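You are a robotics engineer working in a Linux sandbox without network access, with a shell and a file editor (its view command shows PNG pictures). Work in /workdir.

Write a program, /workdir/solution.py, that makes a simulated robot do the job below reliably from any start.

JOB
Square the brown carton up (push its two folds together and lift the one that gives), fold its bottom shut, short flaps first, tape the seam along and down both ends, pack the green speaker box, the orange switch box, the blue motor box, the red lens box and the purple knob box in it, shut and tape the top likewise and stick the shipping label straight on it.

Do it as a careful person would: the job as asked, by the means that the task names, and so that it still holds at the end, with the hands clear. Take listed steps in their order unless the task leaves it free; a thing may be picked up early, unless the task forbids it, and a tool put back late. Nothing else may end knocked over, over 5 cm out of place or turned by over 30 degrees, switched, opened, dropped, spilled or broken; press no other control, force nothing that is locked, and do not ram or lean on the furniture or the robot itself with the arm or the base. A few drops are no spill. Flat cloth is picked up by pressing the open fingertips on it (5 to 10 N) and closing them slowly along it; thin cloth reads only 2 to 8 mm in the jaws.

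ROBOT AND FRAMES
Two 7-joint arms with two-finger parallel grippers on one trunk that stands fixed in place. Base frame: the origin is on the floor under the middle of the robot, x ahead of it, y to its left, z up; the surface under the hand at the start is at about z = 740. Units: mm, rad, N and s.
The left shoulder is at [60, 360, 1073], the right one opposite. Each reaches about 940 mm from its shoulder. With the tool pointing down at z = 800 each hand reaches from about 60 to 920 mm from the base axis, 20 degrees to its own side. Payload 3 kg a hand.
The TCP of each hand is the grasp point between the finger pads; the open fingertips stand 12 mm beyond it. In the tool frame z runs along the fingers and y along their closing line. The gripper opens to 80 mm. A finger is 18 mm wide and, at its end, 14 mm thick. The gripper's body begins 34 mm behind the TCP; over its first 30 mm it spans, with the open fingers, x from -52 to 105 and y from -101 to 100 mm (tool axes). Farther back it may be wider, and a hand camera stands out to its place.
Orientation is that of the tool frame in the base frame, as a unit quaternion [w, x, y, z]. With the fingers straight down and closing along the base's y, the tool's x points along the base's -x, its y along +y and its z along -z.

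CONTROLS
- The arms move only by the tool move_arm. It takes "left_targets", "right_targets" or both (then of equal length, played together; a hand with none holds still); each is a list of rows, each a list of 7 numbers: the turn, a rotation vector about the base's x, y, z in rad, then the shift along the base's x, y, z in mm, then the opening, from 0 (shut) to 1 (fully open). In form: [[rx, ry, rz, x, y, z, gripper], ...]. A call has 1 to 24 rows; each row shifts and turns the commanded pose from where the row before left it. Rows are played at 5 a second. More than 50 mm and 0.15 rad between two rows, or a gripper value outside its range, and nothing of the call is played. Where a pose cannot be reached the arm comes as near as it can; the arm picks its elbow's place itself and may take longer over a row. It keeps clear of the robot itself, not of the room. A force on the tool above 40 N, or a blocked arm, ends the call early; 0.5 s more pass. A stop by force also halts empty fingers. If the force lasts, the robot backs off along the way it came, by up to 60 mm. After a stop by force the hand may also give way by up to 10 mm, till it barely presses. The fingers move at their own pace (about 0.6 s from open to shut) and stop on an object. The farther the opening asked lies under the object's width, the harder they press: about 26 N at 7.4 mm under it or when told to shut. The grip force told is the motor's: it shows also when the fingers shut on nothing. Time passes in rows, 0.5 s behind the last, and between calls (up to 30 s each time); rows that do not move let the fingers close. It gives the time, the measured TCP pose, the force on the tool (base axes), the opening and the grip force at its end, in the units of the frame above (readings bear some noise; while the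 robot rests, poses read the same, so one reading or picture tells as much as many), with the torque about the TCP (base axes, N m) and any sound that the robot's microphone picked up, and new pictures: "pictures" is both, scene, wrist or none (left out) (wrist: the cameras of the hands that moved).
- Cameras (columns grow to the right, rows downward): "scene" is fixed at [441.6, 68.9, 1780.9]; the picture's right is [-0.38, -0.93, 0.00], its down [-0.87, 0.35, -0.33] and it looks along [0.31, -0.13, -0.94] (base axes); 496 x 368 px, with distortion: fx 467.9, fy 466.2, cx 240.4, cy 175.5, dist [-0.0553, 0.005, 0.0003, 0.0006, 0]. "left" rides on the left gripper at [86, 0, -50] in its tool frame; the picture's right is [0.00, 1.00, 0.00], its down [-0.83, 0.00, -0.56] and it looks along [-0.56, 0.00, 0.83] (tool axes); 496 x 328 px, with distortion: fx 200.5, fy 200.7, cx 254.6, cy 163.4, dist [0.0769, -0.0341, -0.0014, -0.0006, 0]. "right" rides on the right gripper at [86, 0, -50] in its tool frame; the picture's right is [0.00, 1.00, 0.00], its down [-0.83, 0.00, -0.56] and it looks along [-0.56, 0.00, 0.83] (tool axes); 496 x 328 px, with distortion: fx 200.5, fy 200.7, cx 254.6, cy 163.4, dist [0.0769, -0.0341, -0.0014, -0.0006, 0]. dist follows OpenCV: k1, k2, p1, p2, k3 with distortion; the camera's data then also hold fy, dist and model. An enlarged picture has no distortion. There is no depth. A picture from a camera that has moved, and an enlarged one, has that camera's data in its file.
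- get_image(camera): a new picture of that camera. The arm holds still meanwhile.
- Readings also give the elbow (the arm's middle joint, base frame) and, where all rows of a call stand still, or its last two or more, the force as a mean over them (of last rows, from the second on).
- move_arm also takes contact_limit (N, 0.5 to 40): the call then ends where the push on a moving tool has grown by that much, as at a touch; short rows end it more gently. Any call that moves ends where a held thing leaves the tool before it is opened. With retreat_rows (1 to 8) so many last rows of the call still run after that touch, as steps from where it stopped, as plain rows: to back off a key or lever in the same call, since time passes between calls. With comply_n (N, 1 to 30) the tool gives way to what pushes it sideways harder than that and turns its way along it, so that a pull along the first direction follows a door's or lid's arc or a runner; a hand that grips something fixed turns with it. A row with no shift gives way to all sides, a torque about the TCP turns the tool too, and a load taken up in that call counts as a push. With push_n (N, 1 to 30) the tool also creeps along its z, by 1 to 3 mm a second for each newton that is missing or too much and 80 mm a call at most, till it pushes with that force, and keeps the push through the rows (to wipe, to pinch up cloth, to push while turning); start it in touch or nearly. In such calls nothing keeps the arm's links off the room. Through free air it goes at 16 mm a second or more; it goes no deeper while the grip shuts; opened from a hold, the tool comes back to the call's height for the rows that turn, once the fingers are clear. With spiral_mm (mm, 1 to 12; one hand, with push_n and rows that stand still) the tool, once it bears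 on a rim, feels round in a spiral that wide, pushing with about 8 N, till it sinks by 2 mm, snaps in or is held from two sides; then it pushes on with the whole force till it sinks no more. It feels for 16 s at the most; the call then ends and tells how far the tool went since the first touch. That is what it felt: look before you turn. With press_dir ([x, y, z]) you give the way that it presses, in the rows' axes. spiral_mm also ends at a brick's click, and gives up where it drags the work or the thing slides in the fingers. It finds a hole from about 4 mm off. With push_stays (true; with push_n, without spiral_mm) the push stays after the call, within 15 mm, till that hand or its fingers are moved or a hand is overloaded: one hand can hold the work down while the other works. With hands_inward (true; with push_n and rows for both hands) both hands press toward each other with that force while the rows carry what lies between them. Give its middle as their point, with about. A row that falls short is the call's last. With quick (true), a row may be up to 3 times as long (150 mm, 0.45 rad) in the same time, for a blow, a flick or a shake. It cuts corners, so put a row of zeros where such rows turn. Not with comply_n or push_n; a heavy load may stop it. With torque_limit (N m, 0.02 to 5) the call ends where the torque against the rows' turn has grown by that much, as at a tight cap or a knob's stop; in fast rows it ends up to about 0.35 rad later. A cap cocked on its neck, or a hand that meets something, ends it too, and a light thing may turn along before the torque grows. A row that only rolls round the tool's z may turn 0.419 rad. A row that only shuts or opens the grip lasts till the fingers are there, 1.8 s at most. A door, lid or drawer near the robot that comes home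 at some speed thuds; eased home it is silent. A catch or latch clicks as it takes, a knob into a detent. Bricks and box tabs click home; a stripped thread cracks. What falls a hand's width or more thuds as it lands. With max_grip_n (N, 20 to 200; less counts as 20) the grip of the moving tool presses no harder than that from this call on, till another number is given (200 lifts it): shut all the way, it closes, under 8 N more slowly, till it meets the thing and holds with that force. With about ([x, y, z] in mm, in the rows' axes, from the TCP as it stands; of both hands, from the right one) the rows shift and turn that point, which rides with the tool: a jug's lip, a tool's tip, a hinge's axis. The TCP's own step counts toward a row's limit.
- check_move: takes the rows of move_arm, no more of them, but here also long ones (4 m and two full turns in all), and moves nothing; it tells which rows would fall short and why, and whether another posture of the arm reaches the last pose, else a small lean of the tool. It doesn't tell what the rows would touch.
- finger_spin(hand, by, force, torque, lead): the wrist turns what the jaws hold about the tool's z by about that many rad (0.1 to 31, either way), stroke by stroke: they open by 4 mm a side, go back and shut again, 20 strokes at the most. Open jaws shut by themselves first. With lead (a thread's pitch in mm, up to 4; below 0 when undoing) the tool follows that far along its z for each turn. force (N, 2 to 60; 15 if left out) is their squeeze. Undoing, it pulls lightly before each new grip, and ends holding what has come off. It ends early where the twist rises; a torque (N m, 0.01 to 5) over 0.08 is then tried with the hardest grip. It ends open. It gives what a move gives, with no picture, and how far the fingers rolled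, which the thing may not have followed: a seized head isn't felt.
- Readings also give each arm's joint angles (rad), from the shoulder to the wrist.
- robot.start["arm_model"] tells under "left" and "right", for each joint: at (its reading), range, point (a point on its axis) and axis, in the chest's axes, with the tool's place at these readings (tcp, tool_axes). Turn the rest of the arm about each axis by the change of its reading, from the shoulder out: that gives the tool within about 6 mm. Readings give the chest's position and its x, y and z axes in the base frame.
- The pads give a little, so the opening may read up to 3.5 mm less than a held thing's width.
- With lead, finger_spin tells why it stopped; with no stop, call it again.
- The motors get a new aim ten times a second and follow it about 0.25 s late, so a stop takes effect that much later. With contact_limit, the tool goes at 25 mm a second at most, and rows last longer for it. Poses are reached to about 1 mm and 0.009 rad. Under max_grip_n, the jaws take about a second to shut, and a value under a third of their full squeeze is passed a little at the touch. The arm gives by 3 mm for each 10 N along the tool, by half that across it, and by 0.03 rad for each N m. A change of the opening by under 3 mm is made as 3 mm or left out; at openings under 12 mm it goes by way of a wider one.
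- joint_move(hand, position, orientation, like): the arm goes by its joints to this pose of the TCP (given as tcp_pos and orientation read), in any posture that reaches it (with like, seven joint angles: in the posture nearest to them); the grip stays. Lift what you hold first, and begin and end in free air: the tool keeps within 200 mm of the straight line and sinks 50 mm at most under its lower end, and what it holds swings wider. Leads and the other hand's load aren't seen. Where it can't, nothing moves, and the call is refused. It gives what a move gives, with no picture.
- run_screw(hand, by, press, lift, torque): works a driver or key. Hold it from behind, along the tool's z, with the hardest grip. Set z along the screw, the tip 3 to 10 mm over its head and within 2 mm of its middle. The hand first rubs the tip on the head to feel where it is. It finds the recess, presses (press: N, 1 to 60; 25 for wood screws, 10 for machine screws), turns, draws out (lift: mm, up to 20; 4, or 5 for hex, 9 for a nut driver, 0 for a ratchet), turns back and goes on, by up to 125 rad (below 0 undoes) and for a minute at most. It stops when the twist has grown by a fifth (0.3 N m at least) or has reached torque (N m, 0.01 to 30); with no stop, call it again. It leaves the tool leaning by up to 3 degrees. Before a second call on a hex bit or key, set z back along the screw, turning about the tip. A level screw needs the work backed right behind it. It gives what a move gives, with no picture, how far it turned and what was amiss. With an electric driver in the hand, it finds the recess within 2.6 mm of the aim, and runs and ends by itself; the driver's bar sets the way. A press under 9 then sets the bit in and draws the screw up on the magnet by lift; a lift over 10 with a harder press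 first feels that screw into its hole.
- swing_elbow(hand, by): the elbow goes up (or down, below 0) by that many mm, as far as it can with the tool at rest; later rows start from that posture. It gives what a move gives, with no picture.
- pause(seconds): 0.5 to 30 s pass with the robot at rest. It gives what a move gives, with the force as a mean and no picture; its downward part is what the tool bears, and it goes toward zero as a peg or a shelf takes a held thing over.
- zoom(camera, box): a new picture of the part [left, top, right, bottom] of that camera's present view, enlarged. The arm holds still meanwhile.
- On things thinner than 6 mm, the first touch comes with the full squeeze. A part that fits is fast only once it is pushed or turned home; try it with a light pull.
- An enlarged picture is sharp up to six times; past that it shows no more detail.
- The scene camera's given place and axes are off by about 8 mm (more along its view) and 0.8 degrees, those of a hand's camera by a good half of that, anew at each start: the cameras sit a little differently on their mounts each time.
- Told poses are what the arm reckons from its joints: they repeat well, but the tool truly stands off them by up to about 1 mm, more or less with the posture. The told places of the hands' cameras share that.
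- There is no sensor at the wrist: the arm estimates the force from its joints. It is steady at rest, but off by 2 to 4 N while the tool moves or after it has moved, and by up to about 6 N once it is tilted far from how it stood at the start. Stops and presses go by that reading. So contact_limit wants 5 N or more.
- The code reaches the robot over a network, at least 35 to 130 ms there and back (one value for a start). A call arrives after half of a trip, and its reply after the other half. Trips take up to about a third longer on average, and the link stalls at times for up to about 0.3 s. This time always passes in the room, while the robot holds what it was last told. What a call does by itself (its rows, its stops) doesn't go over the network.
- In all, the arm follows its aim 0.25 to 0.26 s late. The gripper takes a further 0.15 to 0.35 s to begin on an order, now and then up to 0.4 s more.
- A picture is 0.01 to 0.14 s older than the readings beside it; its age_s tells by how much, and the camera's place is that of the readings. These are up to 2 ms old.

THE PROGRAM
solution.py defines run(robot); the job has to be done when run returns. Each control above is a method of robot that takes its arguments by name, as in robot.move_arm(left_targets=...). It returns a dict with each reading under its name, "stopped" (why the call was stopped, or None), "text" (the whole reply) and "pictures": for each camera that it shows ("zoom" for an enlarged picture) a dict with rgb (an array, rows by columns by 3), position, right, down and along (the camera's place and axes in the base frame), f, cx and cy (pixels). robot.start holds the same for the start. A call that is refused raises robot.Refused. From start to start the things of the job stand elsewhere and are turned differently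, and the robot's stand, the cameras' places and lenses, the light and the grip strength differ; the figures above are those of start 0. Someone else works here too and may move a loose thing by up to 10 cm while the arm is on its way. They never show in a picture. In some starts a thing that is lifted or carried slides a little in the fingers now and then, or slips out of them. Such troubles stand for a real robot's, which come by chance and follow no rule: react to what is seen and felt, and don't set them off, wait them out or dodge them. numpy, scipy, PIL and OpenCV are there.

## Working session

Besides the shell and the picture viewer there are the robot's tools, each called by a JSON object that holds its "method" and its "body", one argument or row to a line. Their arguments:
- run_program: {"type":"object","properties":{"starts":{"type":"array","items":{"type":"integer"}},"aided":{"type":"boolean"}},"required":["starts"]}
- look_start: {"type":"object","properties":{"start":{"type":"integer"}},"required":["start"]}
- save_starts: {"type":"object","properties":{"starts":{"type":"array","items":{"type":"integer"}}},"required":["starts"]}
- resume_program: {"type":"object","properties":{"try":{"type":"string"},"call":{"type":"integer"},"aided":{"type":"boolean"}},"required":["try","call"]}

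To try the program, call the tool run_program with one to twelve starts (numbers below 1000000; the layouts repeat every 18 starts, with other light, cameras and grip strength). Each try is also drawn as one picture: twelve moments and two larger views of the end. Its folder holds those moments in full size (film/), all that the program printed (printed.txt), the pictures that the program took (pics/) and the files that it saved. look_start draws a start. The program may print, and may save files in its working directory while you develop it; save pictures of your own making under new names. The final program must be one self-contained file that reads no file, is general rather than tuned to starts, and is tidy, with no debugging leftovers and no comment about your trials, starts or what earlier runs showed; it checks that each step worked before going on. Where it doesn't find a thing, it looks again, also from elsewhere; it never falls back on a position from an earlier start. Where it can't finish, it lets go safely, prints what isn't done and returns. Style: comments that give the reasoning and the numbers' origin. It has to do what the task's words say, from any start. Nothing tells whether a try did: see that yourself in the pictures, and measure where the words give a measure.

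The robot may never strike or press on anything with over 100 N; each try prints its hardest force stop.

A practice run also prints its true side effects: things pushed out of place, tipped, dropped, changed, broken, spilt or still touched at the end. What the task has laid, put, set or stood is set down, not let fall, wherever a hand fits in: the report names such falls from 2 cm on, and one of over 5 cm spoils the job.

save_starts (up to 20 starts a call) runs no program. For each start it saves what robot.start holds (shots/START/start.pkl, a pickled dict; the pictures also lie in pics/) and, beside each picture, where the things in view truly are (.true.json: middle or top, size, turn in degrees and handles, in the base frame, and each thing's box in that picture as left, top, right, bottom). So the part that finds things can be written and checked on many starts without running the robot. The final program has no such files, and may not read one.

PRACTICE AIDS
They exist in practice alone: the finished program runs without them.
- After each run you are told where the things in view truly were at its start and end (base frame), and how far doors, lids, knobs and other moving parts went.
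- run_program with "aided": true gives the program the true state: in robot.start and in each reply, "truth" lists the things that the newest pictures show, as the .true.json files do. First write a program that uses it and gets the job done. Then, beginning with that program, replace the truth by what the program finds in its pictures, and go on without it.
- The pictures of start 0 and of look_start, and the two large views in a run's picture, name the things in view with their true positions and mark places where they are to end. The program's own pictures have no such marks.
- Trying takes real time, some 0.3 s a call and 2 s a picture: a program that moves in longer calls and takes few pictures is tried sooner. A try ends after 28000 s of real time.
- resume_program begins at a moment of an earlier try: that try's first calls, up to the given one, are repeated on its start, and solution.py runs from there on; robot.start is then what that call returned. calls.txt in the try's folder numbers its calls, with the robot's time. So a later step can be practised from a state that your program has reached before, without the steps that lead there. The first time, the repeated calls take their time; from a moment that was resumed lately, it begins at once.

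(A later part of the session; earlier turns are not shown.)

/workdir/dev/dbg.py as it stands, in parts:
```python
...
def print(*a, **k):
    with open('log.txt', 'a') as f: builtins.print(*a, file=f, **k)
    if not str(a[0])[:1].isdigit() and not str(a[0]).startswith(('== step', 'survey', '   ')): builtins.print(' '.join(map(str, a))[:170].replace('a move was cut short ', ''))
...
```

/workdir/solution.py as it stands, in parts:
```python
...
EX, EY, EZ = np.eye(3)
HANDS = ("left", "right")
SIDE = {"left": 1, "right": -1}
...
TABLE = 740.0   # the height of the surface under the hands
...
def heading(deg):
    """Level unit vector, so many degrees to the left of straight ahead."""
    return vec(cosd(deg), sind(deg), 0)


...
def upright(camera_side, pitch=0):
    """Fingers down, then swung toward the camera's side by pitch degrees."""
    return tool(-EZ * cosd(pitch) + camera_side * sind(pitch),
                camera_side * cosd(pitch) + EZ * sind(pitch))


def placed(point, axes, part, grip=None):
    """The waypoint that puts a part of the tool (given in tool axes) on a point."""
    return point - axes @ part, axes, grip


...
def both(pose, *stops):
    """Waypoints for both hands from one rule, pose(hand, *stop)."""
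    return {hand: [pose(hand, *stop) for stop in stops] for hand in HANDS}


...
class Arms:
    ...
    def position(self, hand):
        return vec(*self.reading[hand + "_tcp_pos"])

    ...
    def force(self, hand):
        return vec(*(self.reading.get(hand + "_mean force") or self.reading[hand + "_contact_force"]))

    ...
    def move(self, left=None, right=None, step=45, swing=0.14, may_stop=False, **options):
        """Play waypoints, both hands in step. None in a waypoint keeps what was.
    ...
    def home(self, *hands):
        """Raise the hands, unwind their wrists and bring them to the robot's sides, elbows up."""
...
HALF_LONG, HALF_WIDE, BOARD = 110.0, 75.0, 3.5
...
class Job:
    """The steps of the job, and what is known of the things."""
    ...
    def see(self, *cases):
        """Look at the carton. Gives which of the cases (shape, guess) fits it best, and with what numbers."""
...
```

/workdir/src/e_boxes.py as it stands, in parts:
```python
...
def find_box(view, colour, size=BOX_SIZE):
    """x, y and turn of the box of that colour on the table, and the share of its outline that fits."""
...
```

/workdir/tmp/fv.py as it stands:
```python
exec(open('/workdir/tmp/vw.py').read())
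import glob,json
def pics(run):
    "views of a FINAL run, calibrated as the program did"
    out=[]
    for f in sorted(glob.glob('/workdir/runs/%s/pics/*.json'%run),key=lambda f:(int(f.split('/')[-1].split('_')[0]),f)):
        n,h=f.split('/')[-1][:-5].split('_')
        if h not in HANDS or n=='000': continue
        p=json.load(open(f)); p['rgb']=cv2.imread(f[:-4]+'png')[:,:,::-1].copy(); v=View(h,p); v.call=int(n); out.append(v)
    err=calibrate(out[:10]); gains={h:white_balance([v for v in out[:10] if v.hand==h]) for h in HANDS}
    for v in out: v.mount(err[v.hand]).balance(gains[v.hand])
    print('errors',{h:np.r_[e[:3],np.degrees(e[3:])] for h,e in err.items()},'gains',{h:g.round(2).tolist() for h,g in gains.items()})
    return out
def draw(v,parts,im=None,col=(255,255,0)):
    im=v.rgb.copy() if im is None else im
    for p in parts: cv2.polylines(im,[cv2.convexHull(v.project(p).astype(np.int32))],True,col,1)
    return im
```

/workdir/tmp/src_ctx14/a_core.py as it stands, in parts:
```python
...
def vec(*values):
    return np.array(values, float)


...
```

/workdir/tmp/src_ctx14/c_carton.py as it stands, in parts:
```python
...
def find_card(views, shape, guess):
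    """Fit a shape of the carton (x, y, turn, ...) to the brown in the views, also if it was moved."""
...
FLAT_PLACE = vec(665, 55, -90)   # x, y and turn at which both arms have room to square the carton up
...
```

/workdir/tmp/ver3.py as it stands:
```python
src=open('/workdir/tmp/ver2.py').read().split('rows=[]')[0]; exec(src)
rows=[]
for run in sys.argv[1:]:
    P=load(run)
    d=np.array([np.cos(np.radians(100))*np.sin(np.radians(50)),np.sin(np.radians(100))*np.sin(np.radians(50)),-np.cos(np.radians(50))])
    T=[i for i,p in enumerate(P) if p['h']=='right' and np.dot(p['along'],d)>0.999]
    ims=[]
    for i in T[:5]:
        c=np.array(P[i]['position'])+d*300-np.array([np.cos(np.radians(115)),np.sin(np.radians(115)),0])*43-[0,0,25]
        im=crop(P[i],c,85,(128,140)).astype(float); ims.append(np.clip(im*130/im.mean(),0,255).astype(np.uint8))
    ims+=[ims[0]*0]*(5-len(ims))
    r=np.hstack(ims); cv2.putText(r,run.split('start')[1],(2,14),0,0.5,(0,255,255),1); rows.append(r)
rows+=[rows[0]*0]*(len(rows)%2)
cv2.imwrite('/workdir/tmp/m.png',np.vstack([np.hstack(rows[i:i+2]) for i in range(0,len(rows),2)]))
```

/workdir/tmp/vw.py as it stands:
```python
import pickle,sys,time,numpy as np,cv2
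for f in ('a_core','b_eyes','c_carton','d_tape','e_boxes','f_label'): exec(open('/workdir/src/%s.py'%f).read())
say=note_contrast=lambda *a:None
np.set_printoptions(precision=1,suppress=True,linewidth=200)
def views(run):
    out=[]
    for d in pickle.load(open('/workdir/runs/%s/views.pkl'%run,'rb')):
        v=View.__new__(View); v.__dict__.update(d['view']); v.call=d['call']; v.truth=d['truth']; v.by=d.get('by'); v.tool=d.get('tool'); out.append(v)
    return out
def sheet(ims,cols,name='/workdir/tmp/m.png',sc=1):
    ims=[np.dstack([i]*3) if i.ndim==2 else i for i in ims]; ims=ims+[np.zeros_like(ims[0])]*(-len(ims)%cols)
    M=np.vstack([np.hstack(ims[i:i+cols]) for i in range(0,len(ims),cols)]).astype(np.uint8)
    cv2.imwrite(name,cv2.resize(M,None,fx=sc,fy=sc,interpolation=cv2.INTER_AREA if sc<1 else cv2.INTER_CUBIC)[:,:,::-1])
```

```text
truly, at the start (base frame, mm): brown carton middle [672.0, -103.0, 742.0], turned -100.0 degrees; green speaker box middle [576.0, 96.0, 757.0], turned 167.0 degrees; brown carton inside top [628.0, -95.0, 818.0], turned -100.0 degrees; orange switch box middle [562.0, 209.0, 757.0], turned 51.0 degrees; blue motor box middle [740.0, 98.0, 757.0], turned 79.0 degrees; red lens box middle [868.0, 183.0, 757.0], turned -11.0 degrees; purple knob box middle [682.0, 228.0, 757.0], turned -38.0 degrees; shipping label middle [907.0, -422.0, 815.0], turned -94.0 degrees; brown carton back bottom flap middle [559.0, -236.0, 751.0], turned to 0.0 degrees (shut 90.0, open 0.0); brown carton back wall middle [647.0, -250.0, 751.0], turned to 178.0 degrees (shut 90.0, open 0.0); brown carton front bottom flap middle [584.0, -88.0, 742.0], turned to 0.0 degrees (shut 90.0, open 0.0); brown carton left bottom flap middle [594.0, -54.0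, 748.0], turned to 0.0 degrees (shut 90.0, open 0.0); brown carton left wall middle [678.0, -68.0, 748.0], turned to 2.0 degrees (shut 90.0, open 0.0); brown carton back top flap middle [735.0, -265.0, 751.0], turned to 0.0 degrees (shut 90.0, open 0.0); brown carton front top flap middle [759.0, -117.0, 742.0], turned to 0.0 degrees (shut 90.0, open 0.0); brown carton left top flap middle [761.0, -82.0, 748.0], turned to 0.0 degrees (shut 90.0, open 0.0)
truly, at the end (base frame, mm): brown carton middle [729.0, 27.0, 792.0], turned -66.0 degrees; shipping label middle [627.0, -21.0, 845.0], turned 24.0 degrees; brown carton right top flap middle [689.0, -74.0, 839.0], turned to 89.7 degrees (shut 90.0, open 0.0); brown carton left top flap middle [631.0, 61.0, 839.0], turned to 89.7 degrees (shut 90.0, open 0.0); brown carton right wall middle [706.0, -109.0, 792.0], turned to 88.0 degrees (shut 90.0, open 0.0); brown carton left wall middle [614.0, 95.0, 792.0], turned to 88.0 degrees (shut 90.0, open 0.0); brown carton back top flap middle [626.0, -25.0, 843.0], turned to 90.0 degrees (shut 90.0, open 0.0); brown carton front top flap middle [694.0, 11.0, 843.0], turned to 90.0 degrees (shut 90.0, open 0.0); brown carton back wall middle [591.0, -40.0, 792.0], turned to 92.0 degrees (shut 90.0, open 0.0); label feeder middle [933.0, -424.0, 777.0], turned -94.0 degrees; leaflet middle [963.0, -96.0, 873.0], turned -93.0 degrees; red tape gun middle [746.0, -596.0, 769.0], turned -1.0 degrees
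truly, parts that move: brown carton back bottom flap turns from 90 (shut) to 0 (open) degrees: 0 at the start, -2.3 to 90.4 on the way, 90 at the end; brown carton back wall turns from 90 (shut) to 0 (open) degrees: 178 at the start, 45 to 178 on the way, 92 at the end; brown carton front bottom flap turns from 90 (shut) to 0 (open) degrees: 0 at the start, -0.6 to 90.3 on the way, 90 at the end; brown carton left bottom flap turns from 90 (shut) to 0 (open) degrees: 0 at the start, 0 to 147.6 on the way, 89.7 at the end; brown carton left wall turns from 90 (shut) to 0 (open) degrees: 2 at the start, 2 to 135 on the way, 88 at the end; brown carton back top flap turns from 90 (shut) to 0 (open) degrees: 0 at the start, -90.6 to 90.2 on the way, 90 at the end; brown carton front top flap turns from 90 (shut) to 0 (open) degrees: 0 at the start, -91.3 to 90.3 on the way, 90 at the end; brown carton left top flap turns from 90 (shut) to 0 (open) degrees: 0 at the start, -108.9 to 107.3 on the way, 89.7 at the end
Drawing back: a move was cut short (stopped in row 14 (right hand): the held thing left the tool; the commanded pose is now the measured one)
Drawing back: a move was cut short (stopped in row 14 (right hand): the held thing left the tool; the commanded pose is now the measured one)

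start 9031: the program ran to its end; ended at 1667 s after 878 calls; force stops 0; side effects: none; picture: runs/091_start9031/film.png
truly, at the start (base frame, mm): green speaker box middle [760.0, 55.0, 757.0], turned 113.0 degrees; brown carton inside top [695.0, -125.0, 818.0], turned -100.0 degrees; orange switch box middle [642.0, 131.0, 757.0], turned -104.0 degrees; blue motor box middle [794.0, 196.0, 757.0], turned 159.0 degrees; red lens box middle [679.0, 335.0, 757.0], turned 7.0 degrees; purple knob box middle [903.0, 185.0, 757.0], turned -176.0 degrees; shipping label middle [947.0, -395.0, 815.0], turned -90.0 degrees; brown carton back bottom flap middle [624.0, -264.0, 751.0], turned to 0.0 degrees (shut 90.0, open 0.0); brown carton front bottom flap middle [651.0, -117.0, 742.0], turned to 0.0 degrees (shut 90.0, open 0.0); brown carton back wall middle [712.0, -280.0, 751.0], turned to 178.0 degrees (shut 90.0, open 0.0); brown carton left bottom flap middle [661.0, -83.0, 748.0], turned to 0.0 degrees (shut 90.0, open 0.0); brown carton left wall middle [745.0, -98.0, 748.0], turned to 2.0 degrees (shut 90.0, open 0.0); brown carton back top flap middle [799.0, -296.0, 751.0], turned to 0.0 degrees (shut 90.0, open 0.0); brown carton front top flap middle [826.0, -149.0, 742.0], turned to 0.0 degrees (shut 90.0, open 0.0); brown carton left top flap middle [828.0, -114.0, 748.0], turned to 0.0 degrees (shut 90.0, open 0.0)
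truly, at the end (base frame, mm): brown carton middle [731.0, 28.0, 792.0], turned -67.0 degrees; shipping label middle [627.0, -19.0, 846.0], turned 24.0 degrees; brown carton right top flap middle [689.0, -73.0, 839.0], turned to 89.7 degrees (shut 90.0, open 0.0); brown carton left top flap middle [633.0, 63.0, 839.0], turned to 89.7 degrees (shut 90.0, open 0.0); brown carton right wall middle [706.0, -108.0, 792.0], turned to 88.0 degrees (shut 90.0, open 0.0); brown carton left wall middle [616.0, 97.0, 792.0], turned to 88.0 degrees (shut 90.0, open 0.0); brown carton back top flap middle [627.0, -23.0, 843.0], turned to 89.4 degrees (shut 90.0, open 0.0); brown carton front top flap middle [695.0, 13.0, 844.0], turned to 89.1 degrees (shut 90.0, open 0.0); brown carton back wall middle [592.0, -38.0, 792.0], turned to 92.0 degrees (shut 90.0, open 0.0); red tape gun middle [785.0, -564.0, 769.0], turned -2.0 degrees; label feeder middle [973.0, -395.0, 777.0], turned -90.0 degrees
truly, parts that move: brown carton back bottom flap turns from 90 (shut) to 0 (open) degrees: 0 at the start, -2.3 to 90.3 on the way, 90 at the end; brown carton front bottom flap turns from 90 (shut) to 0 (open) degrees: 0 at the start, 0 to 90.2 on the way, 90 at the end; brown carton back wall turns from 90 (shut) to 0 (open) degrees: 178 at the start, 45 to 178 on the way, 92 at the end; brown carton left bottom flap turns from 90 (shut) to 0 (open) degrees: 0 at the start, 0 to 148.4 on the way, 89.7 at the end; brown carton left wall turns from 90 (shut) to 0 (open) degrees: 2 at the start, 2 to 135 on the way, 88 at the end; brown carton back top flap turns from 90 (shut) to 0 (open) degrees: 0 at the start, -90 to 89.4 on the way, 89.4 at the end; brown carton front top flap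 turns from 90 (shut) to 0 (open) degrees: 0 at the start, -91.4 to 89.3 on the way, 89.1 at the end; brown carton left top flap turns from 90 (shut) to 0 (open) degrees: 0 at the start, -108.4 to 107.3 on the way, 89.7 at the end

start 9033: the program ran to its end; ended at 1541 s after 826 calls; force stops 0; side effects: none; picture: runs/091_start9033/film.png
truly, at the start (base frame, mm): brown carton middle [707.0, -33.0, 742.0], turned -87.0 degrees; green speaker box middle [571.0, 127.0, 757.0], turned -59.0 degrees; brown carton inside top [663.0, -35.0, 818.0], turned -87.0 degrees; orange switch box middle [598.0, 234.0, 757.0], turned 136.0 degrees; blue motor box middle [774.0, 277.0, 757.0], turned 24.0 degrees; red lens box middle [708.0, 387.0, 757.0], turned -73.0 degrees; purple knob box middle [766.0, 157.0, 757.0], turned 139.0 degrees; shipping label middle [915.0, -356.0, 815.0], turned -108.0 degrees; brown carton back bottom flap middle [626.0, -187.0, 751.0], turned to 0.0 degrees (shut 90.0, open 0.0); brown carton front bottom flap middle [619.0, -37.0, 742.0], turned to 0.0 degrees (shut 90.0, open 0.0); brown carton back wall middle [715.0, -183.0, 751.0], turned to 178.0 degrees (shut 90.0, open 0.0); brown carton left bottom flap middle [621.0, -2.0, 748.0], turned to 0.0 degrees (shut 90.0, open 0.0); brown carton left wall middle [706.0, 2.0, 748.0], turned to 2.0 degrees (shut 90.0, open 0.0); brown carton back top flap middle [804.0, -178.0, 751.0], turned to 0.0 degrees (shut 90.0, open 0.0); brown carton front top flap middle [796.0, -28.0, 742.0], turned to 0.0 degrees (shut 90.0, open 0.0); brown carton left top flap middle [790.0, 6.0, 748.0], turned to 0.0 degrees (shut 90.0, open 0.0)
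truly, at the end (base frame, mm): brown carton middle [729.0, 26.0, 792.0], turned -66.0 degrees; shipping label middle [629.0, -19.0, 845.0], turned 24.0 degrees; brown carton right top flap middle [688.0, -74.0, 839.0], turned to 89.8 degrees (shut 90.0, open 0.0); brown carton left top flap middle [631.0, 61.0, 839.0], turned to 89.8 degrees (shut 90.0, open 0.0); brown carton right wall middle [704.0, -109.0, 792.0], turned to 88.1 degrees (shut 90.0, open 0.0); brown carton left wall middle [615.0, 96.0, 792.0], turned to 88.1 degrees (shut 90.0, open 0.0); brown carton back top flap middle [625.0, -24.0, 843.0], turned to 90.1 degrees (shut 90.0, open 0.0); brown carton front top flap middle [694.0, 11.0, 843.0], turned to 90.1 degrees (shut 90.0, open 0.0); brown carton back wall middle [590.0, -39.0, 792.0], turned to 91.9 degrees (shut 90.0, open 0.0); red tape gun middle [717.0, -547.0, 769.0], turned 1.0 degrees; label feeder middle [940.0, -365.0, 777.0], turned -108.0 degrees
truly, parts that move: brown carton back bottom flap turns from 90 (shut) to 0 (open) degrees: 0 at the start, -2.3 to 90.3 on the way, 90 at the end; brown carton front bottom flap turns from 90 (shut) to 0 (open) degrees: 0 at the start, 0 to 90.3 on the way, 90 at the end; brown carton back wall turns from 90 (shut) to 0 (open) degrees: 178 at the start, 45 to 178 on the way, 91.9 at the end; brown carton left bottom flap turns from 90 (shut) to 0 (open) degrees: 0 at the start, 0 to 148.9 on the way, 89.7 at the end; brown carton left wall turns from 90 (shut) to 0 (open) degrees: 2 at the start, 2 to 135 on the way, 88.1 at the end; brown carton back top flap turns from 90 (shut) to 0 (open) degrees: 0 at the start, -90.3 to 90.3 on the way, 90.1 at the end; brown carton front top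 flap turns from 90 (shut) to 0 (open) degrees: 0 at the start, -91.4 to 90.3 on the way, 90.1 at the end; brown carton left top flap turns from 90 (shut) to 0 (open) degrees: 0 at the start, -109.6 to 107.4 on the way, 89.8 at the end
```

```bash
cd /workdir; R=($(ls runs | grep ^091_)); python3 tmp/ver2.py ${R[@]:0:6} && cp tmp/m.png tmp/m1.png && python3 tmp/ver2.py ${R[@]:6:6} && cp tmp/m.png tmp/m2.png && python3 tmp/ver3.py ${R[@]}
```

```text
(no output)
```

View /workdir/tmp/m1.png

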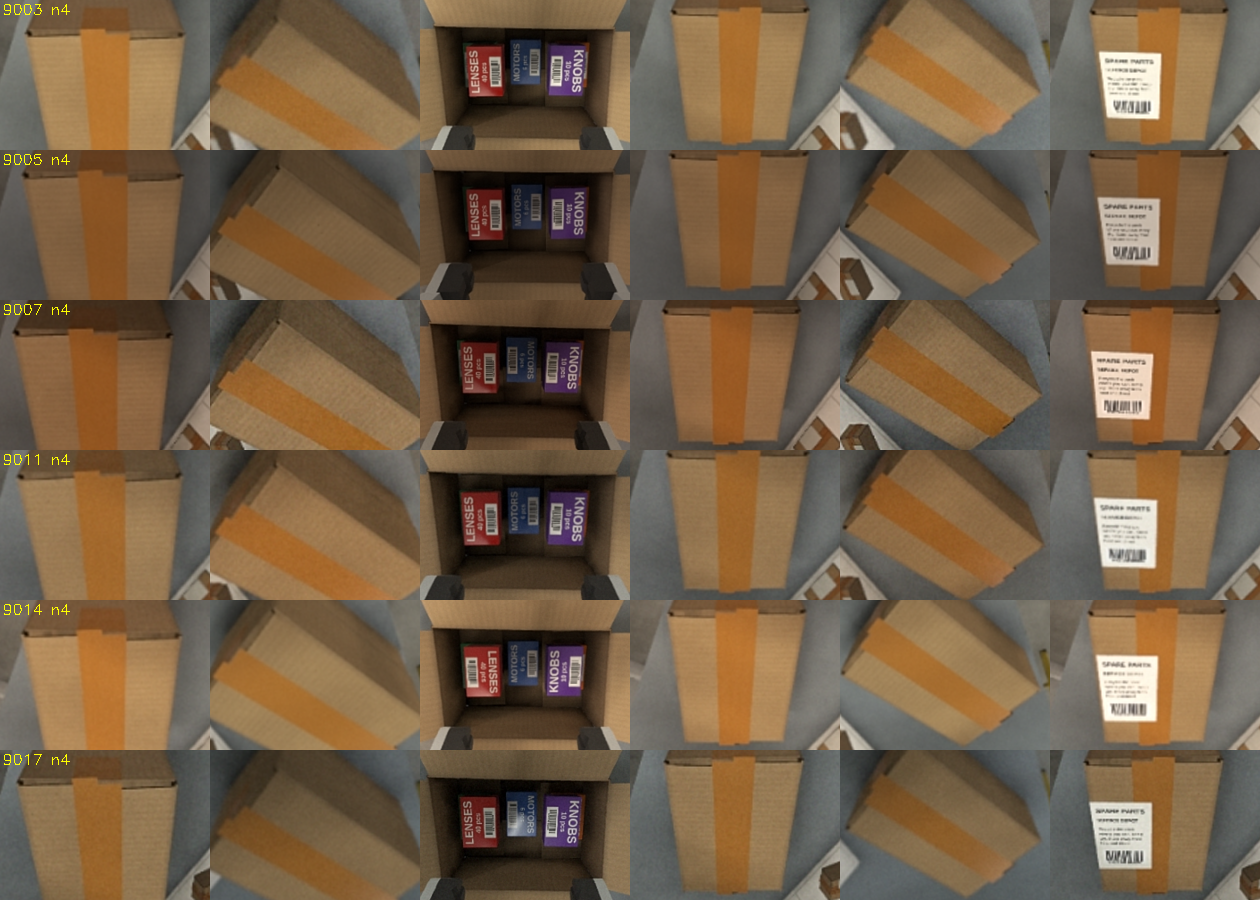

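View /workdir/tmp/m2.png

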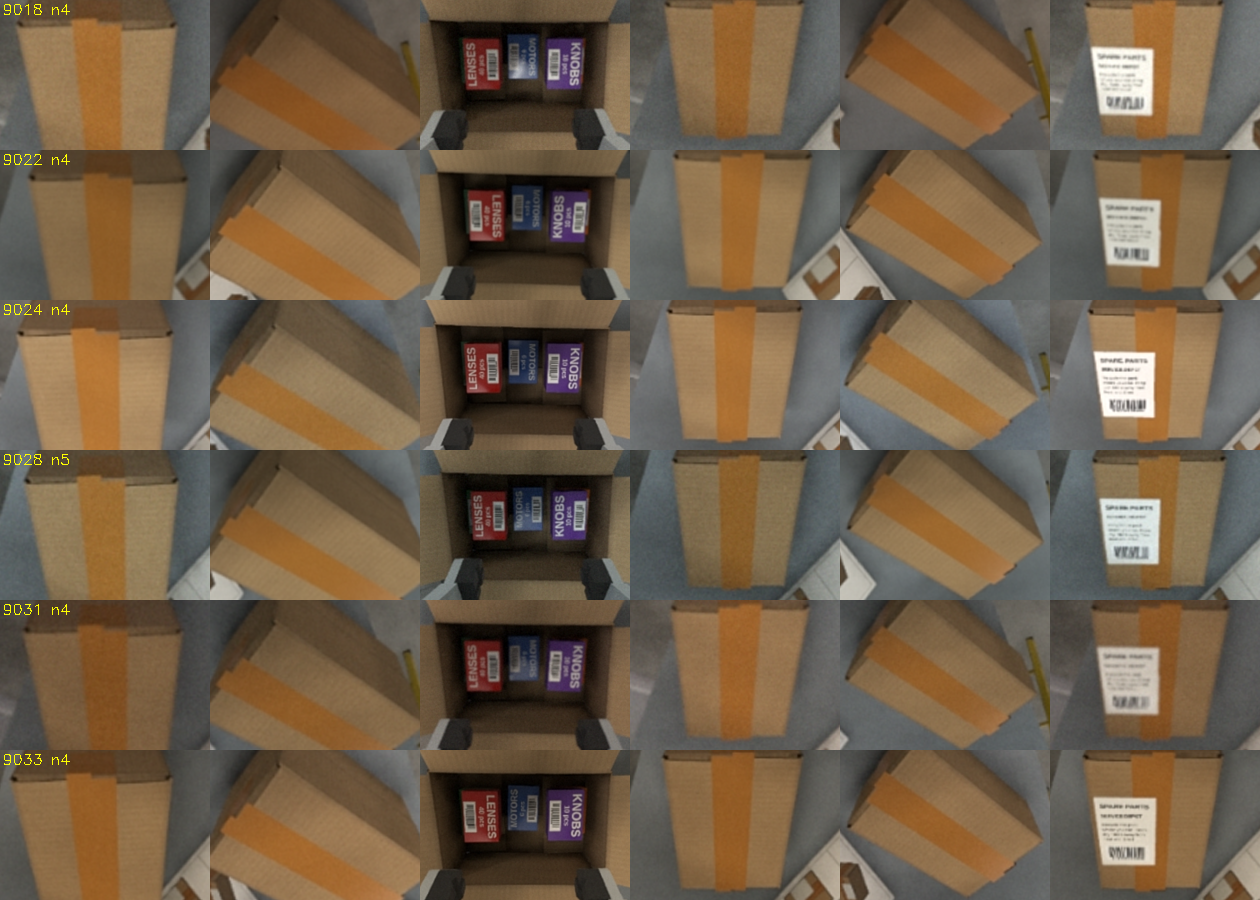

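View /workdir/tmp/m.png

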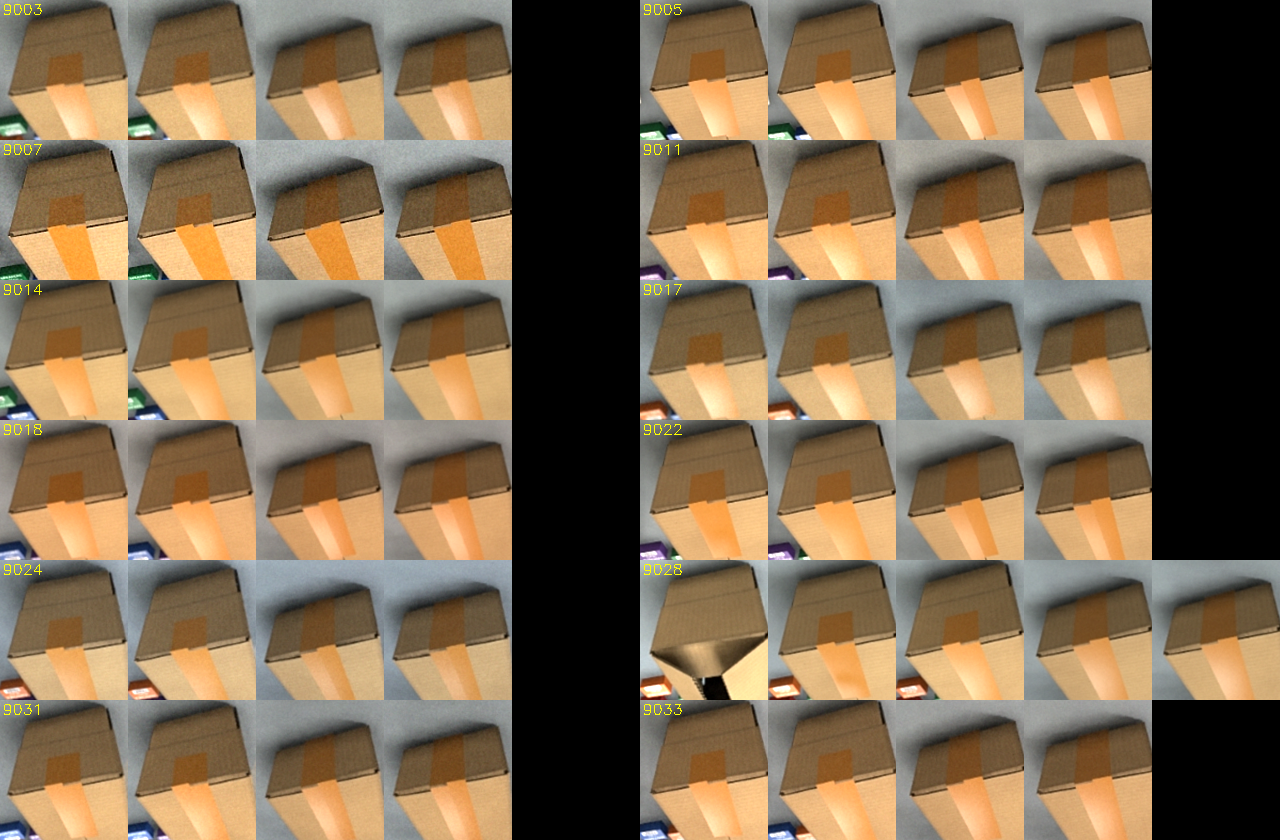

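```bash
cd /workdir && python3 - <<'EOF'
for run in ('091_start9007','091_start9024','091_start9014','091_start9017'):
    L=[l.split() for l in open('runs/%s/calls.txt'%run)]
    s='';t0=0
    for l in L:
        k={'move_arm':'m','joint_move':'J','get_image':'I','pause':'p'}[l[3]]
        s+= k if k!='I' else ' I%s '%l[0]
    print(run,s.replace('  ',' ')[:1500 if run[-2:] in('07','24','14') else 420],'\n')
EOF
```

```text
091_start9007 JJm I4 I5 m I7 I8 m I10 I11 m I13 I14 m I16 I17 mJmJJ I23 Jm I26 mmmmmmmmmmJ I38 JmmmmmmmJ I48 Jm I51 mmmmmmmmmmJ I63 Jm I66 mmmmmmmJmJmJ I79 Jm I82 mmmmmmmmmmJmJm I97 I98 mJmJmmmmmmJmmJm I114 I115 mJmJmmmmmmmmmmpmmmJmJm I138 I139 mJmmmmmmmJmJm I153 I154 mmpmmJmJm I164 I165 mmmpmmJmJm I176 I177 mJmm I182 mJmJm I188 mmmm I193 mm I196 mmmmmmmmmmmmmmmmmmmmmmmm I221 mmmmmmmmmmmmmmmmmmmmmmmmmmmJm I251 mJmJm I257 I258 mmmmmmmJmmJm I271 I272 mmmmmmmJmmJm I285 I286 mmmmmmmJmmJm I299 I300 mJmmm I306 mJmJm I312 mmmm I317 mm I320 mmmmmmmmmmmmmmmmmmmmmm I343 mmmmmmmmmmmmmmmmmmmmmmmmmmJm I372 mJmJm I378 I379 mmmmmmmJmmJm I392 I393 mmmmmmmmJmmJm I407 I408 mJmmmmmmmmJmJm I423 I424 mpmmmpmmmJmmJm I439 I440 mJmJ I445 Jm I448 mmmm I453 mmmmm I459 mmmmmmmm I468 mmJ I472 Jm I475 mmmm I480 mmmmm I486 mmmmmmmm I495 mmJ I499 Jm I502 mmmm I507 mmmmm I513 mmJ I517 Jm I520 mmmm I525 mmmmm I531 mmJ I535 Jm I538 mmmm I543 mmmmm I549 mmJmJm I556 I557 mmpmmmJmmJm I569 I570 mmmmmmpmmmJmmJm I586 I587 mJmmm I593 mJmJm I599 mmmm I604 mm I607 mmmmmmmmmmmmmmmmmmmmmm I630 mmmmmmmmmmmmmmmmmmmmmmmmmmmmJm I661 mJmJm I667 I668 mmmmmmmJmmJm I681 I682 mmmmmmmJmmJm I695 I696 mmmmmmmJmmJm I709 I710 mJmmmm I717 mJmJm I723 mmmm I728 mm I731 mmmmmmmmmmmmmmmmmmmmm I753 mmmmmmmmmmmmmmmmmmmmmmmmmmmmJm I784 mJmJm I790 I791 mJJ I795 J I797 mJJmmmmmm I807 mJmmmmmmmmmmmmmmmmmmmmmJmmmJm I837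 I838 mJmJm 

091_start9024 JJm I4 I5 m I7 I8 m I10 I11 m I13 I14 m I16 I17 mJmJJ I23 Jm I26 mmmmmmmmmmJ I38 JmmmmmmmmJ I49 Jm I52 mmmmmmmmmmJ I64 Jm I67 mmmmmmJmmJmJ I80 Jm I83 mmmmmmmmmmJ I95 Jm I98 mmmmmmmmmmJmJm I113 I114 mJmJmmmmmmJmmJm I130 I131 mJmJmmmmmmmmmmpmmmJmJm I154 I155 mJmmmmmmmJmJm I169 I170 mmpmmJmJm I180 I181 mmmpmmJmJm I192 I193 mJmm I198 mJmJm I204 mmmm I209 mm I212 mmmmmmmmmmmmmmmmmmmm I233 mmmmmmmmmmmmmmmmmmmmmmmmmmJm I262 mJmJm I268 I269 mmmmmmmJmmJm I282 I283 mmmmmmmJmmJm I296 I297 mmmmmmmJmmJm I310 I311 mJmmmm I318 mJmJm I324 mmmm I329 mm I332 mmmmmmmmmmmmmmmmmmmm I353 mmmmmmmmmmmmmmmmmmmmmmmmJm I380 mJmJm I386 I387 mmmmmmmJmmJm I400 I401 mmmmmmmmJmmJm I415 I416 mJmmmmmmmmJmJm I431 I432 mpmmmpmmmJmmJm I447 I448 mJmJ I453 Jm I456 mmmm I461 mmmmm I467 mmmmmmmm I476 mmJ I480 Jm I483 mmmm I488 mmmmm I494 mmmmmmmm I503 mmJ I507 Jm I510 mmmm I515 mmmmm I521 mmJ I525 Jm I528 mmmm I533 mmmmm I539 mmJ I543 Jm I546 mmmm I551 mmmmm I557 mmJmJm I564 I565 mmpmmmJmmJm I577 I578 mmmmmmpmmmJmmJm I594 I595 mJmm I600 mJmJm I606 mmmm I611 mm I614 mmmmmmmmmmmmmmmmmmm I634 mmmmmmmmmmmmmmmmmmmmmmmmJm I661 mJmJm I667 I668 mmmmmmmJmmJm I681 I682 mmmmmmmJmmJm I695 I696 mmmmmmmJmmJm I709 I710 mJmmmm I717 mJmJm I723 mmmm I728 mm I731 mmmmmmmmmmmmmmmmmmm I751 mmmmmmmmmmmmmmmmmmmmmmmmJm I778 mJmJm I784 I785 mJJ I789 mJJmmmmmm I799 mJmmmmmmmmmmmmmmmmmmmmmJmmmJm I829 I830 mJmJm 

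091_start9014 JJm I4 I5 m I7 I8 m I10 I11 m I13 I14 m I16 I17 mJmJJ I23 JmmmmmmmJ I33 Jm I36 mmmmmmmmmmJ I48 Jm I51 mmmmmmmmmmJ I63 Jm I66 mmmmmmmmmmJ I78 Jm I81 mmmmmmmmmmJmJm I96 I97 mJmJmmmmmmJmmJm I113 I114 mJmJmmmmmmmmmmpmmmJmJm I137 I138 mJmmmmmmmJmJm I152 I153 mmpmmJmJm I163 I164 mmmpmmJmJm I175 I176 mJmm I181 mJmJm I187 mmmm I192 mm I195 mmmmmmmmmmmmmmmmmmmmmmm I219 mmmmmmmmmmmmmmmmmmmmmmmmmmJm I248 mJmJm I254 I255 mmmmmmmJmmJm I268 I269 mmmmmmmJmmJm I282 I283 mmmmmmmJmmJm I296 I297 mJmmm I303 mJmJm I309 mmmm I314 mm I317 mmmmmmmmmmmmmmmmmmmmmmmm I342 mmmmmmmmmmmmmmmmmmmmmmmmmmJm I371 mJmJm I377 I378 mmmmmmmJmmJm I391 I392 mmmmmmmmJmmJm I406 I407 mJmmmmmmmmJmJm I422 I423 mpmmmpmmmJmmJm I438 I439 mJmJ I444 Jm I447 mmmm I452 mmmmm I458 mmmmmmmm I467 mmJ I471 Jm I474 mmmm I479 mmmmm I485 mmmmmmmm I494 mmJ I498 Jm I501 mmmm I506 mmmmm I512 mmJ I516 Jm I519 mmmm I524 mmmmm I530 mmJ I534 Jm I537 mmmm I542 mmmmm I548 mmJmJm I555 I556 mmpmmmJmmJm I568 I569 mmmmmmpmmmJmmJm I585 I586 mJmmm I592 mJmJm I598 mmmm I603 mm I606 mmmmmmmmmmmmmmmmmmmmmm I629 mmmmmmmmmmmmmmmmmmmmmmmmmmmJm I659 mJmJm I665 I666 mmmmmmmJmmJm I679 I680 mmmmmmmJmmJm I693 I694 mmmmmmmJmmJm I707 I708 mJmmmm I715 mJmJm I721 mmmm I726 mm I729 mmmmmmmmmmmmmmmmmmmmm I751 mmmmmmmmmmmmmmmmmmmmmmmmmmmJm I781 mJmJm I787 I788 mJJ I792 mJJmmmmmm I802 mJmmmmmmmmmmmmmmmmmmmmmJmmmJm I832 I833 mJmJm 

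091_start9017 JJm I4 I5 m I7 I8 m I10 I11 m I13 I14 m I16 I17 mJmJJ I23 Jm I26 mmmmmmmmmmJ I38 Jm I41 mmmmmmmmmmJ I53 Jm I56 mmmmmmmmmmJ I68 Jm I71 mmmmmmmmmmJ I83 Jm I86 mmmmmmmmmmJmJm I101 I102 mJmJmmmmmmmmJmJmJmJm I123 I124 mJmJmmmmmmJmmJm I140 I141 mJmJmmmmmmmmmmpmmmJmJm I164 I165 mJmmmmmmmJmJm I179 I180 mmpmmJmJm I190 I191 mmmpmmJmJm I202 I203 mJmm I208 mJmJm I214 mmmm I219 mm I222 mmmmmmmmmmmmmmmmmmmmmmm I246 mmmmmmmmmmmmmmm 
```

```bash
cd /workdir && cat > tmp/fv2.py <<'EOF'
exec(open('/workdir/tmp/fv.py').read())
def bycall(run):
    V=pics(run); L=[l.split() for l in open('/workdir/runs/%s/calls.txt'%run)]
    I=[int(l[0]) for l in L if l[3]=='get_image']
    return dict(zip(I,V))
def times(run,a,b):
    L=[l.split() for l in open('/workdir/runs/%s/calls.txt'%run)]
    print(run,' '.join('%s:%s%.1f'%(l[0],l[3][0],float(l[1])-float(k[1])) for k,l in zip(L,L[1:]) if a<=int(l[0])<=b))
EOF
python3 - <<'EOF'
exec(open('/workdir/tmp/fv2.py').read())
A=bycall('091_start9007'); B=bycall('091_start9024'); C=bycall('091_start9014')
for D,cs,col in ((A,(63,66,79,82),'green'),(B,(64,67,80,83),'red')):
    for c in cs: print(c,col,find_box(D[c],col))
times('091_start9014',22,34); times('091_start9007',38,49); times('091_start9024',38,50);times('091_start9017',102,124)
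sheet([A[c].rgb for c in(63,66,79)]+[B[c].rgb for c in(64,67,80)]+[C[c].rgb for c in(23,33,36)],3,sc=0.85)
EOF
```

```text
errors {'left': array([ 1.1, -0.5,  0.5,  0.3,  0.8, -0.6]), 'right': array([-1.4, -1.9,  3.6,  0.6,  0. , -0. ])} gains {'left': [1.18, 1.26, 1.35], 'right': [1.15, 1.11, 1.12]}
errors {'left': array([-0. , -0.7, -7.7, -0.1,  0.5, -0. ]), 'right': array([ 2.3, -7.2, -1.2,  0.1, -0.1,  0.3])} gains {'left': [0.92, 0.9, 0.89], 'right': [1.01, 0.94, 0.89]}
errors {'left': array([-1.3, -3.4, -1.7,  0.2,  0.1,  0.1]), 'right': array([ 3.6,  2.7,  8.6, -0.2, -0. , -0. ])} gains {'left': [0.87, 0.89, 0.94], 'right': [0.97, 0.94, 0.96]}
63 green (array([612.6, 223.8, -64.6]), 1.0)
66 green (array([602.4, 232.5, -65.5]), 0.9692307692307692)
79 green (array([549.6, 270.7, -66.2]), 1.0)
82 green (array([551.7, 270.5, -66.3]), 0.9923076923076923)
64 red (array([582.2, 169.1, -10. ]), 1.0)
67 red (array([588.2, 168.7,  -9.1]), 0.7560975609756098)
80 red (array([644. , 170.9,  -7.4]), 1.0)
83 red (array([643.3, 168.9,  -8.1]), 0.8360655737704918)
091_start9014 22:j5.3 23:g0.1 24:j4.2 25:m2.4 26:m1.7 27:m1.1 28:m1.6 29:m1.3 30:m0.8 31:m1.4 32:j4.3 33:g0.1 34:j4.1
091_start9007 38:g0.1 39:j4.4 40:m2.2 41:m1.9 42:m1.2 43:m2.7 44:m1.4 45:m0.8 46:m1.6 47:j4.2 48:g0.0 49:j4.6
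091_start9024 38:g0.0 39:j4.7 40:m2.1 41:m2.0 42:m1.1 43:m5.4 44:m0.7 45:m2.1 46:m0.9 47:m1.7 48:j4.1 49:g0.0 50:j5.0
091_start9017 102:g0.1 103:m3.8 104:j0.8 105:m3.6 106:j0.8 107:m3.3 108:m1.2 109:m3.9 110:m1.6 111:m1.6 112:m1.4 113:m1.3 114:m1.8 115:j1.1 116:m2.5 117:j0.7 118:m1.6 119:j0.8 120:m1.6 121:j0.7 122:m2.6 123:g0.1 124:g0.1
```

View /workdir/tmp/m.png

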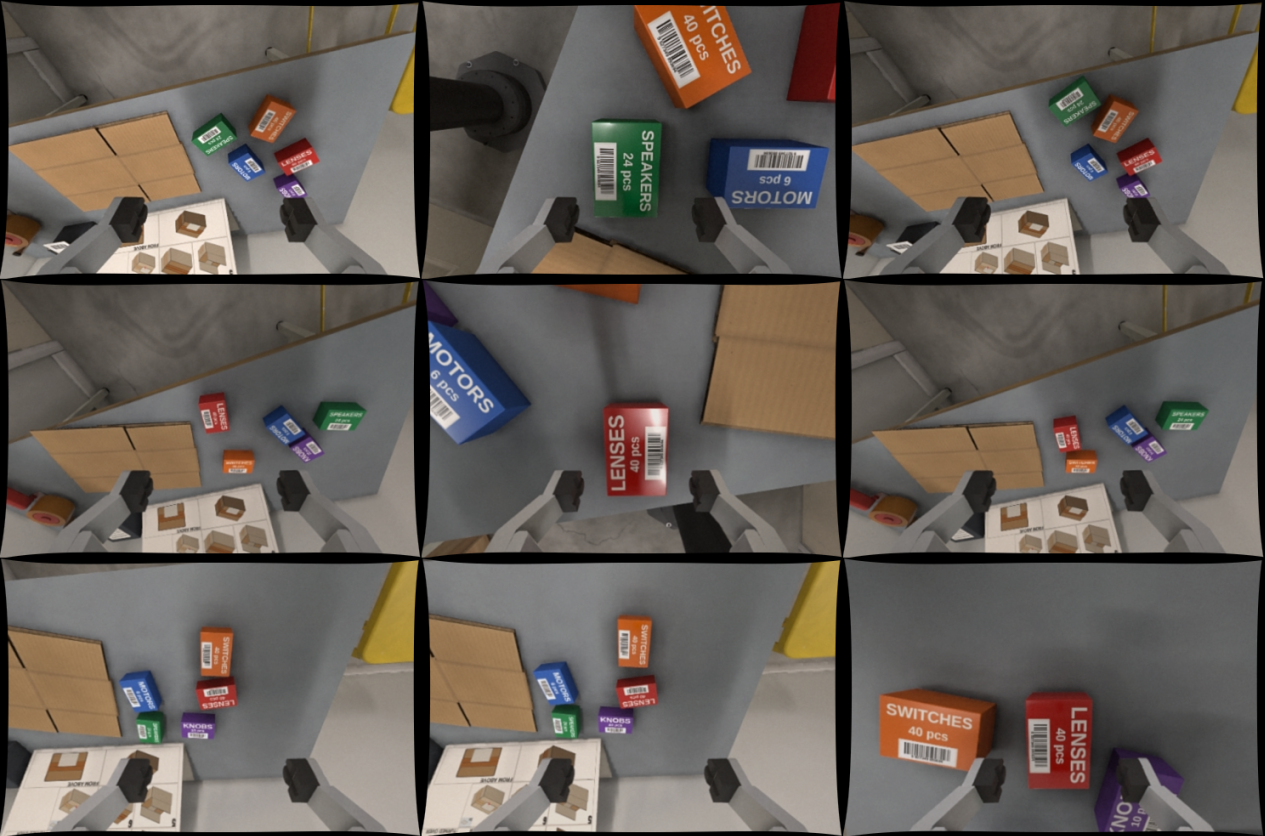

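```bash
cd /workdir && cat dev/x.sh; cat dev/b.sh; sed -n 1,60p dev/dbg.py; python3 - <<'EOF'
exec(open('/workdir/tmp/fv2.py').read())
A=bycall('091_start9017')
print(find_card([A[101],A[102]],flat_shape,vec(693,-176,-98)),find_card([A[123],A[124]],flat_shape,FLAT_PLACE),find_card([A[140],A[141]],flat_shape,FLAT_PLACE))
EOF
```

```text
#!/bin/bash
cd /workdir; dev/mk.sh src/a_core.py src/b_eyes.py src/c_carton.py src/d_tape.py src/e_boxes.py src/f_label.py src/g_job.py dev/dbg.py ${1:-dev/x.py}
#!/bin/bash
# b.sh "args of drive" -> dev build of solution.py
cd /workdir; printf '\n\ndef run(robot):\n    drive(robot, %s)\n' "$1" > tmp/run.py
dev/mk.sh src/a_core.py src/b_eyes.py src/c_carton.py src/d_tape.py src/e_boxes.py src/f_label.py src/g_job.py dev/dbg.py ${2} tmp/run.py


# ---- dev only
import pickle, os, traceback
np.set_printoptions(precision=1, suppress=True, linewidth=200)
EYES = []; TRUTH = {}; SHOTS = []; CALLS = [0]; VERBOSE = False
import builtins
def print(*a, **k):
    with open('log.txt', 'a') as f: builtins.print(*a, file=f, **k)
    if not str(a[0])[:1].isdigit() and not str(a[0]).startswith(('== step', 'survey', '   ')): builtins.print(' '.join(map(str, a))[:170].replace('a move was cut short ', ''))
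_note = Arms.note
def note(self, reply):
    CALLS[0] += 1
    for t in reply.get('truth') or []: TRUTH[t['name']] = t
    if 'out of reach' in reply['text'] or reply.get('stopped'):
        print('   !', CALLS[0], (reply.get('stopped') or '')[:110], [l[l.find('row'):][:100] for l in reply['text'].split('\n') if 'out of reach' in l])
        for h in HANDS: print('     ', h, vec(*reply[h + '_tcp_pos']), 'F', vec(*reply[h + '_contact_force']), 'T', np.round(reply[h + '_torque'], 2), 'q', *np.round(reply[h + '_joint angles'], 2))
    return _note(self, reply)
Arms.note = note
_init = Arms.__init__
def init(self, robot):
    _init(self, robot)
    for t in robot.start.get('truth') or []: TRUTH[t['name']] = t
    for h in HANDS:
        if robot.start[h + '_finger_force'] > 5: self.grip[h] = 0.0
Arms.__init__ = init
def angles():
    out = []
    for n, t in TRUTH.items():
        if 'now' in t and ('wall' not in n or 'left' in n): out.append(''.join(w[0] for w in n.replace('brown carton ', '').replace('back', 'Back').split()) + '=%d' % t['now'])
    c = TRUTH.get('brown carton')
    return ' '.join(sorted(out)) + (' | %s %s yaw %s' % (true_centre(), vec(*c['centre'][:2]), c['yaw']) if c else '')
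def true_centre():
    a, b = TRUTH.get('brown carton'), TRUTH.get('brown carton back wall')
    return (vec(*a['centre']) + vec(*b['centre'])) / 2 if a and b else None
def peek(arms, cam='scene'):
    return arms.note(arms.robot.get_image(camera=cam))['pictures'][cam]
def peeked(arms):
    if TRUTH and VERBOSE: peek(arms); return angles()
    return ''
def J(arms, h): return np.array2string(np.array(arms.reading[h + '_joint angles']), precision=2)
def proj(pic, P):
    d = np.asarray(P, float) - pic['position']; z = d @ pic['along']; x = d @ pic['right'] / z; y = d @ pic['down'] / z
    k = pic.get('dist', np.zeros(5)); r2 = x * x + y * y; s = 1 + k[0] * r2 + k[1] * r2 * r2
    return np.stack([pic['f'] * x * s + pic['cx'], pic.get('fy', pic['f']) * y * s + pic['cy']], -1)
def zoom(arms, P, size, cam='scene'):
    pic = peek(arms, cam); c = proj(pic, P); H, W = pic['rgb'].shape[:2]
    hh = size * H / W; l = min(max(c[0] - size / 2, 0), W - size); t = min(max(c[1] - hh / 2, 0), H - hh)
    arms.note(arms.robot.zoom(camera=cam, box=[int(l), int(t), int(l + size), int(t + hh)]))
def say(arms, tag, *more):
    print(CALLS[0], tag, 'L', arms.force('left'), 'R', arms.force('right'), arms.sounds, *more); arms.sounds = ''
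def piv(arms):
    if not TRUTH: return ''
    peek(arms, 'right'); g = TRUTH['red tape gun']; M = GUN_HOLD @ arms.axes('right').T
    c = M @ (vec(*g['centre']) - arms.position('right')); h = M @ (vec(*g['handles'][0]) - arms.position('right')); d = c - h
    return 'piv %.1f h %s' % (np.degrees(np.arctan2(d[1], d[0])) - 10.3, h)
def gun_truth():
    g = TRUTH.get('red tape gun'); return g and vec(*g['handles'][0][:2], g['yaw'])
def box_truth(colour):
    for n, t in TRUTH.items():
errors {'left': array([ 3.9, -3.6,  1.6, -0.1,  0.1, -0.2]), 'right': array([ 1.4, -1.8,  0.7, -0.2, -0.3,  0.4])} gains {'left': [0.95, 0.9, 0.9], 'right': [1.04, 0.96, 0.95]}
(array([ 693.8, -177.8,  -98. ]), 0.85667215815486) (array([674. ,   4.7, -91.8]), 0.8676470588235294) (array([665.8,  50.5, -89.8]), 0.8545454545454545)
```

```bash
cd /workdir && cat > dev/x.py <<'EOF'


def run(robot):
    job = Job(robot); arms = job.arms; eyes = job.eyes
    eyes.errors = {'left': np.r_[3.9, -3.6, 1.6, np.radians([-0.1, 0.1, -0.2])], 'right': np.r_[1.4, -1.8, 0.7, np.radians([-0.2, -0.3, 0.4])]}
    eyes.gains = {'left': vec(.95, .9, .9), 'right': vec(1.04, .96, .95)}
    START = vec(693.8, -177.8, -98)

    def slide(flat, to, depth, step, tag):
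        def pose(hand, part, up):
            x, y, yaw = flat + (to - flat) * part
            up = depth[hand] if up is None else up
            point = vec(x, y, TABLE + 2 * BOARD + up) + heading(yaw) * (75 - 145 * SIDE[hand])
            return placed(point, upright(heading(yaw - 90), -14), vec(5, 0, 12), 0)
        arms.move(**both(pose, (0, 140), (0, 15)))
        arms.move(**both(pose, (0, None)), step=6); a = arms.force('left'), arms.force('right')
        ok = arms.move(**both(pose, *[(part, None) for part in np.linspace(0, 1, 18)]), step=step, may_stop=True)
        b = arms.force('left'), arms.force('right'); z = arms.position('right') - pose('right', 1, None)[0]
        for up in (18, 120): arms.move(**{h: [(arms.aim[h][0] + EZ * up, None)] for h in HANDS})
        now = job.see((flat_shape, to), (flat_shape, (to + flat) / 2))[1]
        builtins.print(tag, 'OK' if ok else 'STOP', 'pressed', *a, 'end', *b, 'R off', z, 'err', now - to)
        arms.home(*HANDS)
        return now

    flat = START
    for depth, step in (((-3, -3), 15), ((-3, 0), 15), ((-3, -3), 15), ((-2, 0), 15), ((-3, -1), 8)):
        flat = slide(flat, FLAT_PLACE, dict(zip(HANDS, depth)), step, '%s %s' % (depth, step))
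        flat = slide(flat, START, dict(left=-3, right=0), 15, '  back')
EOF
dev/x.sh
```

```text
(no output)
```

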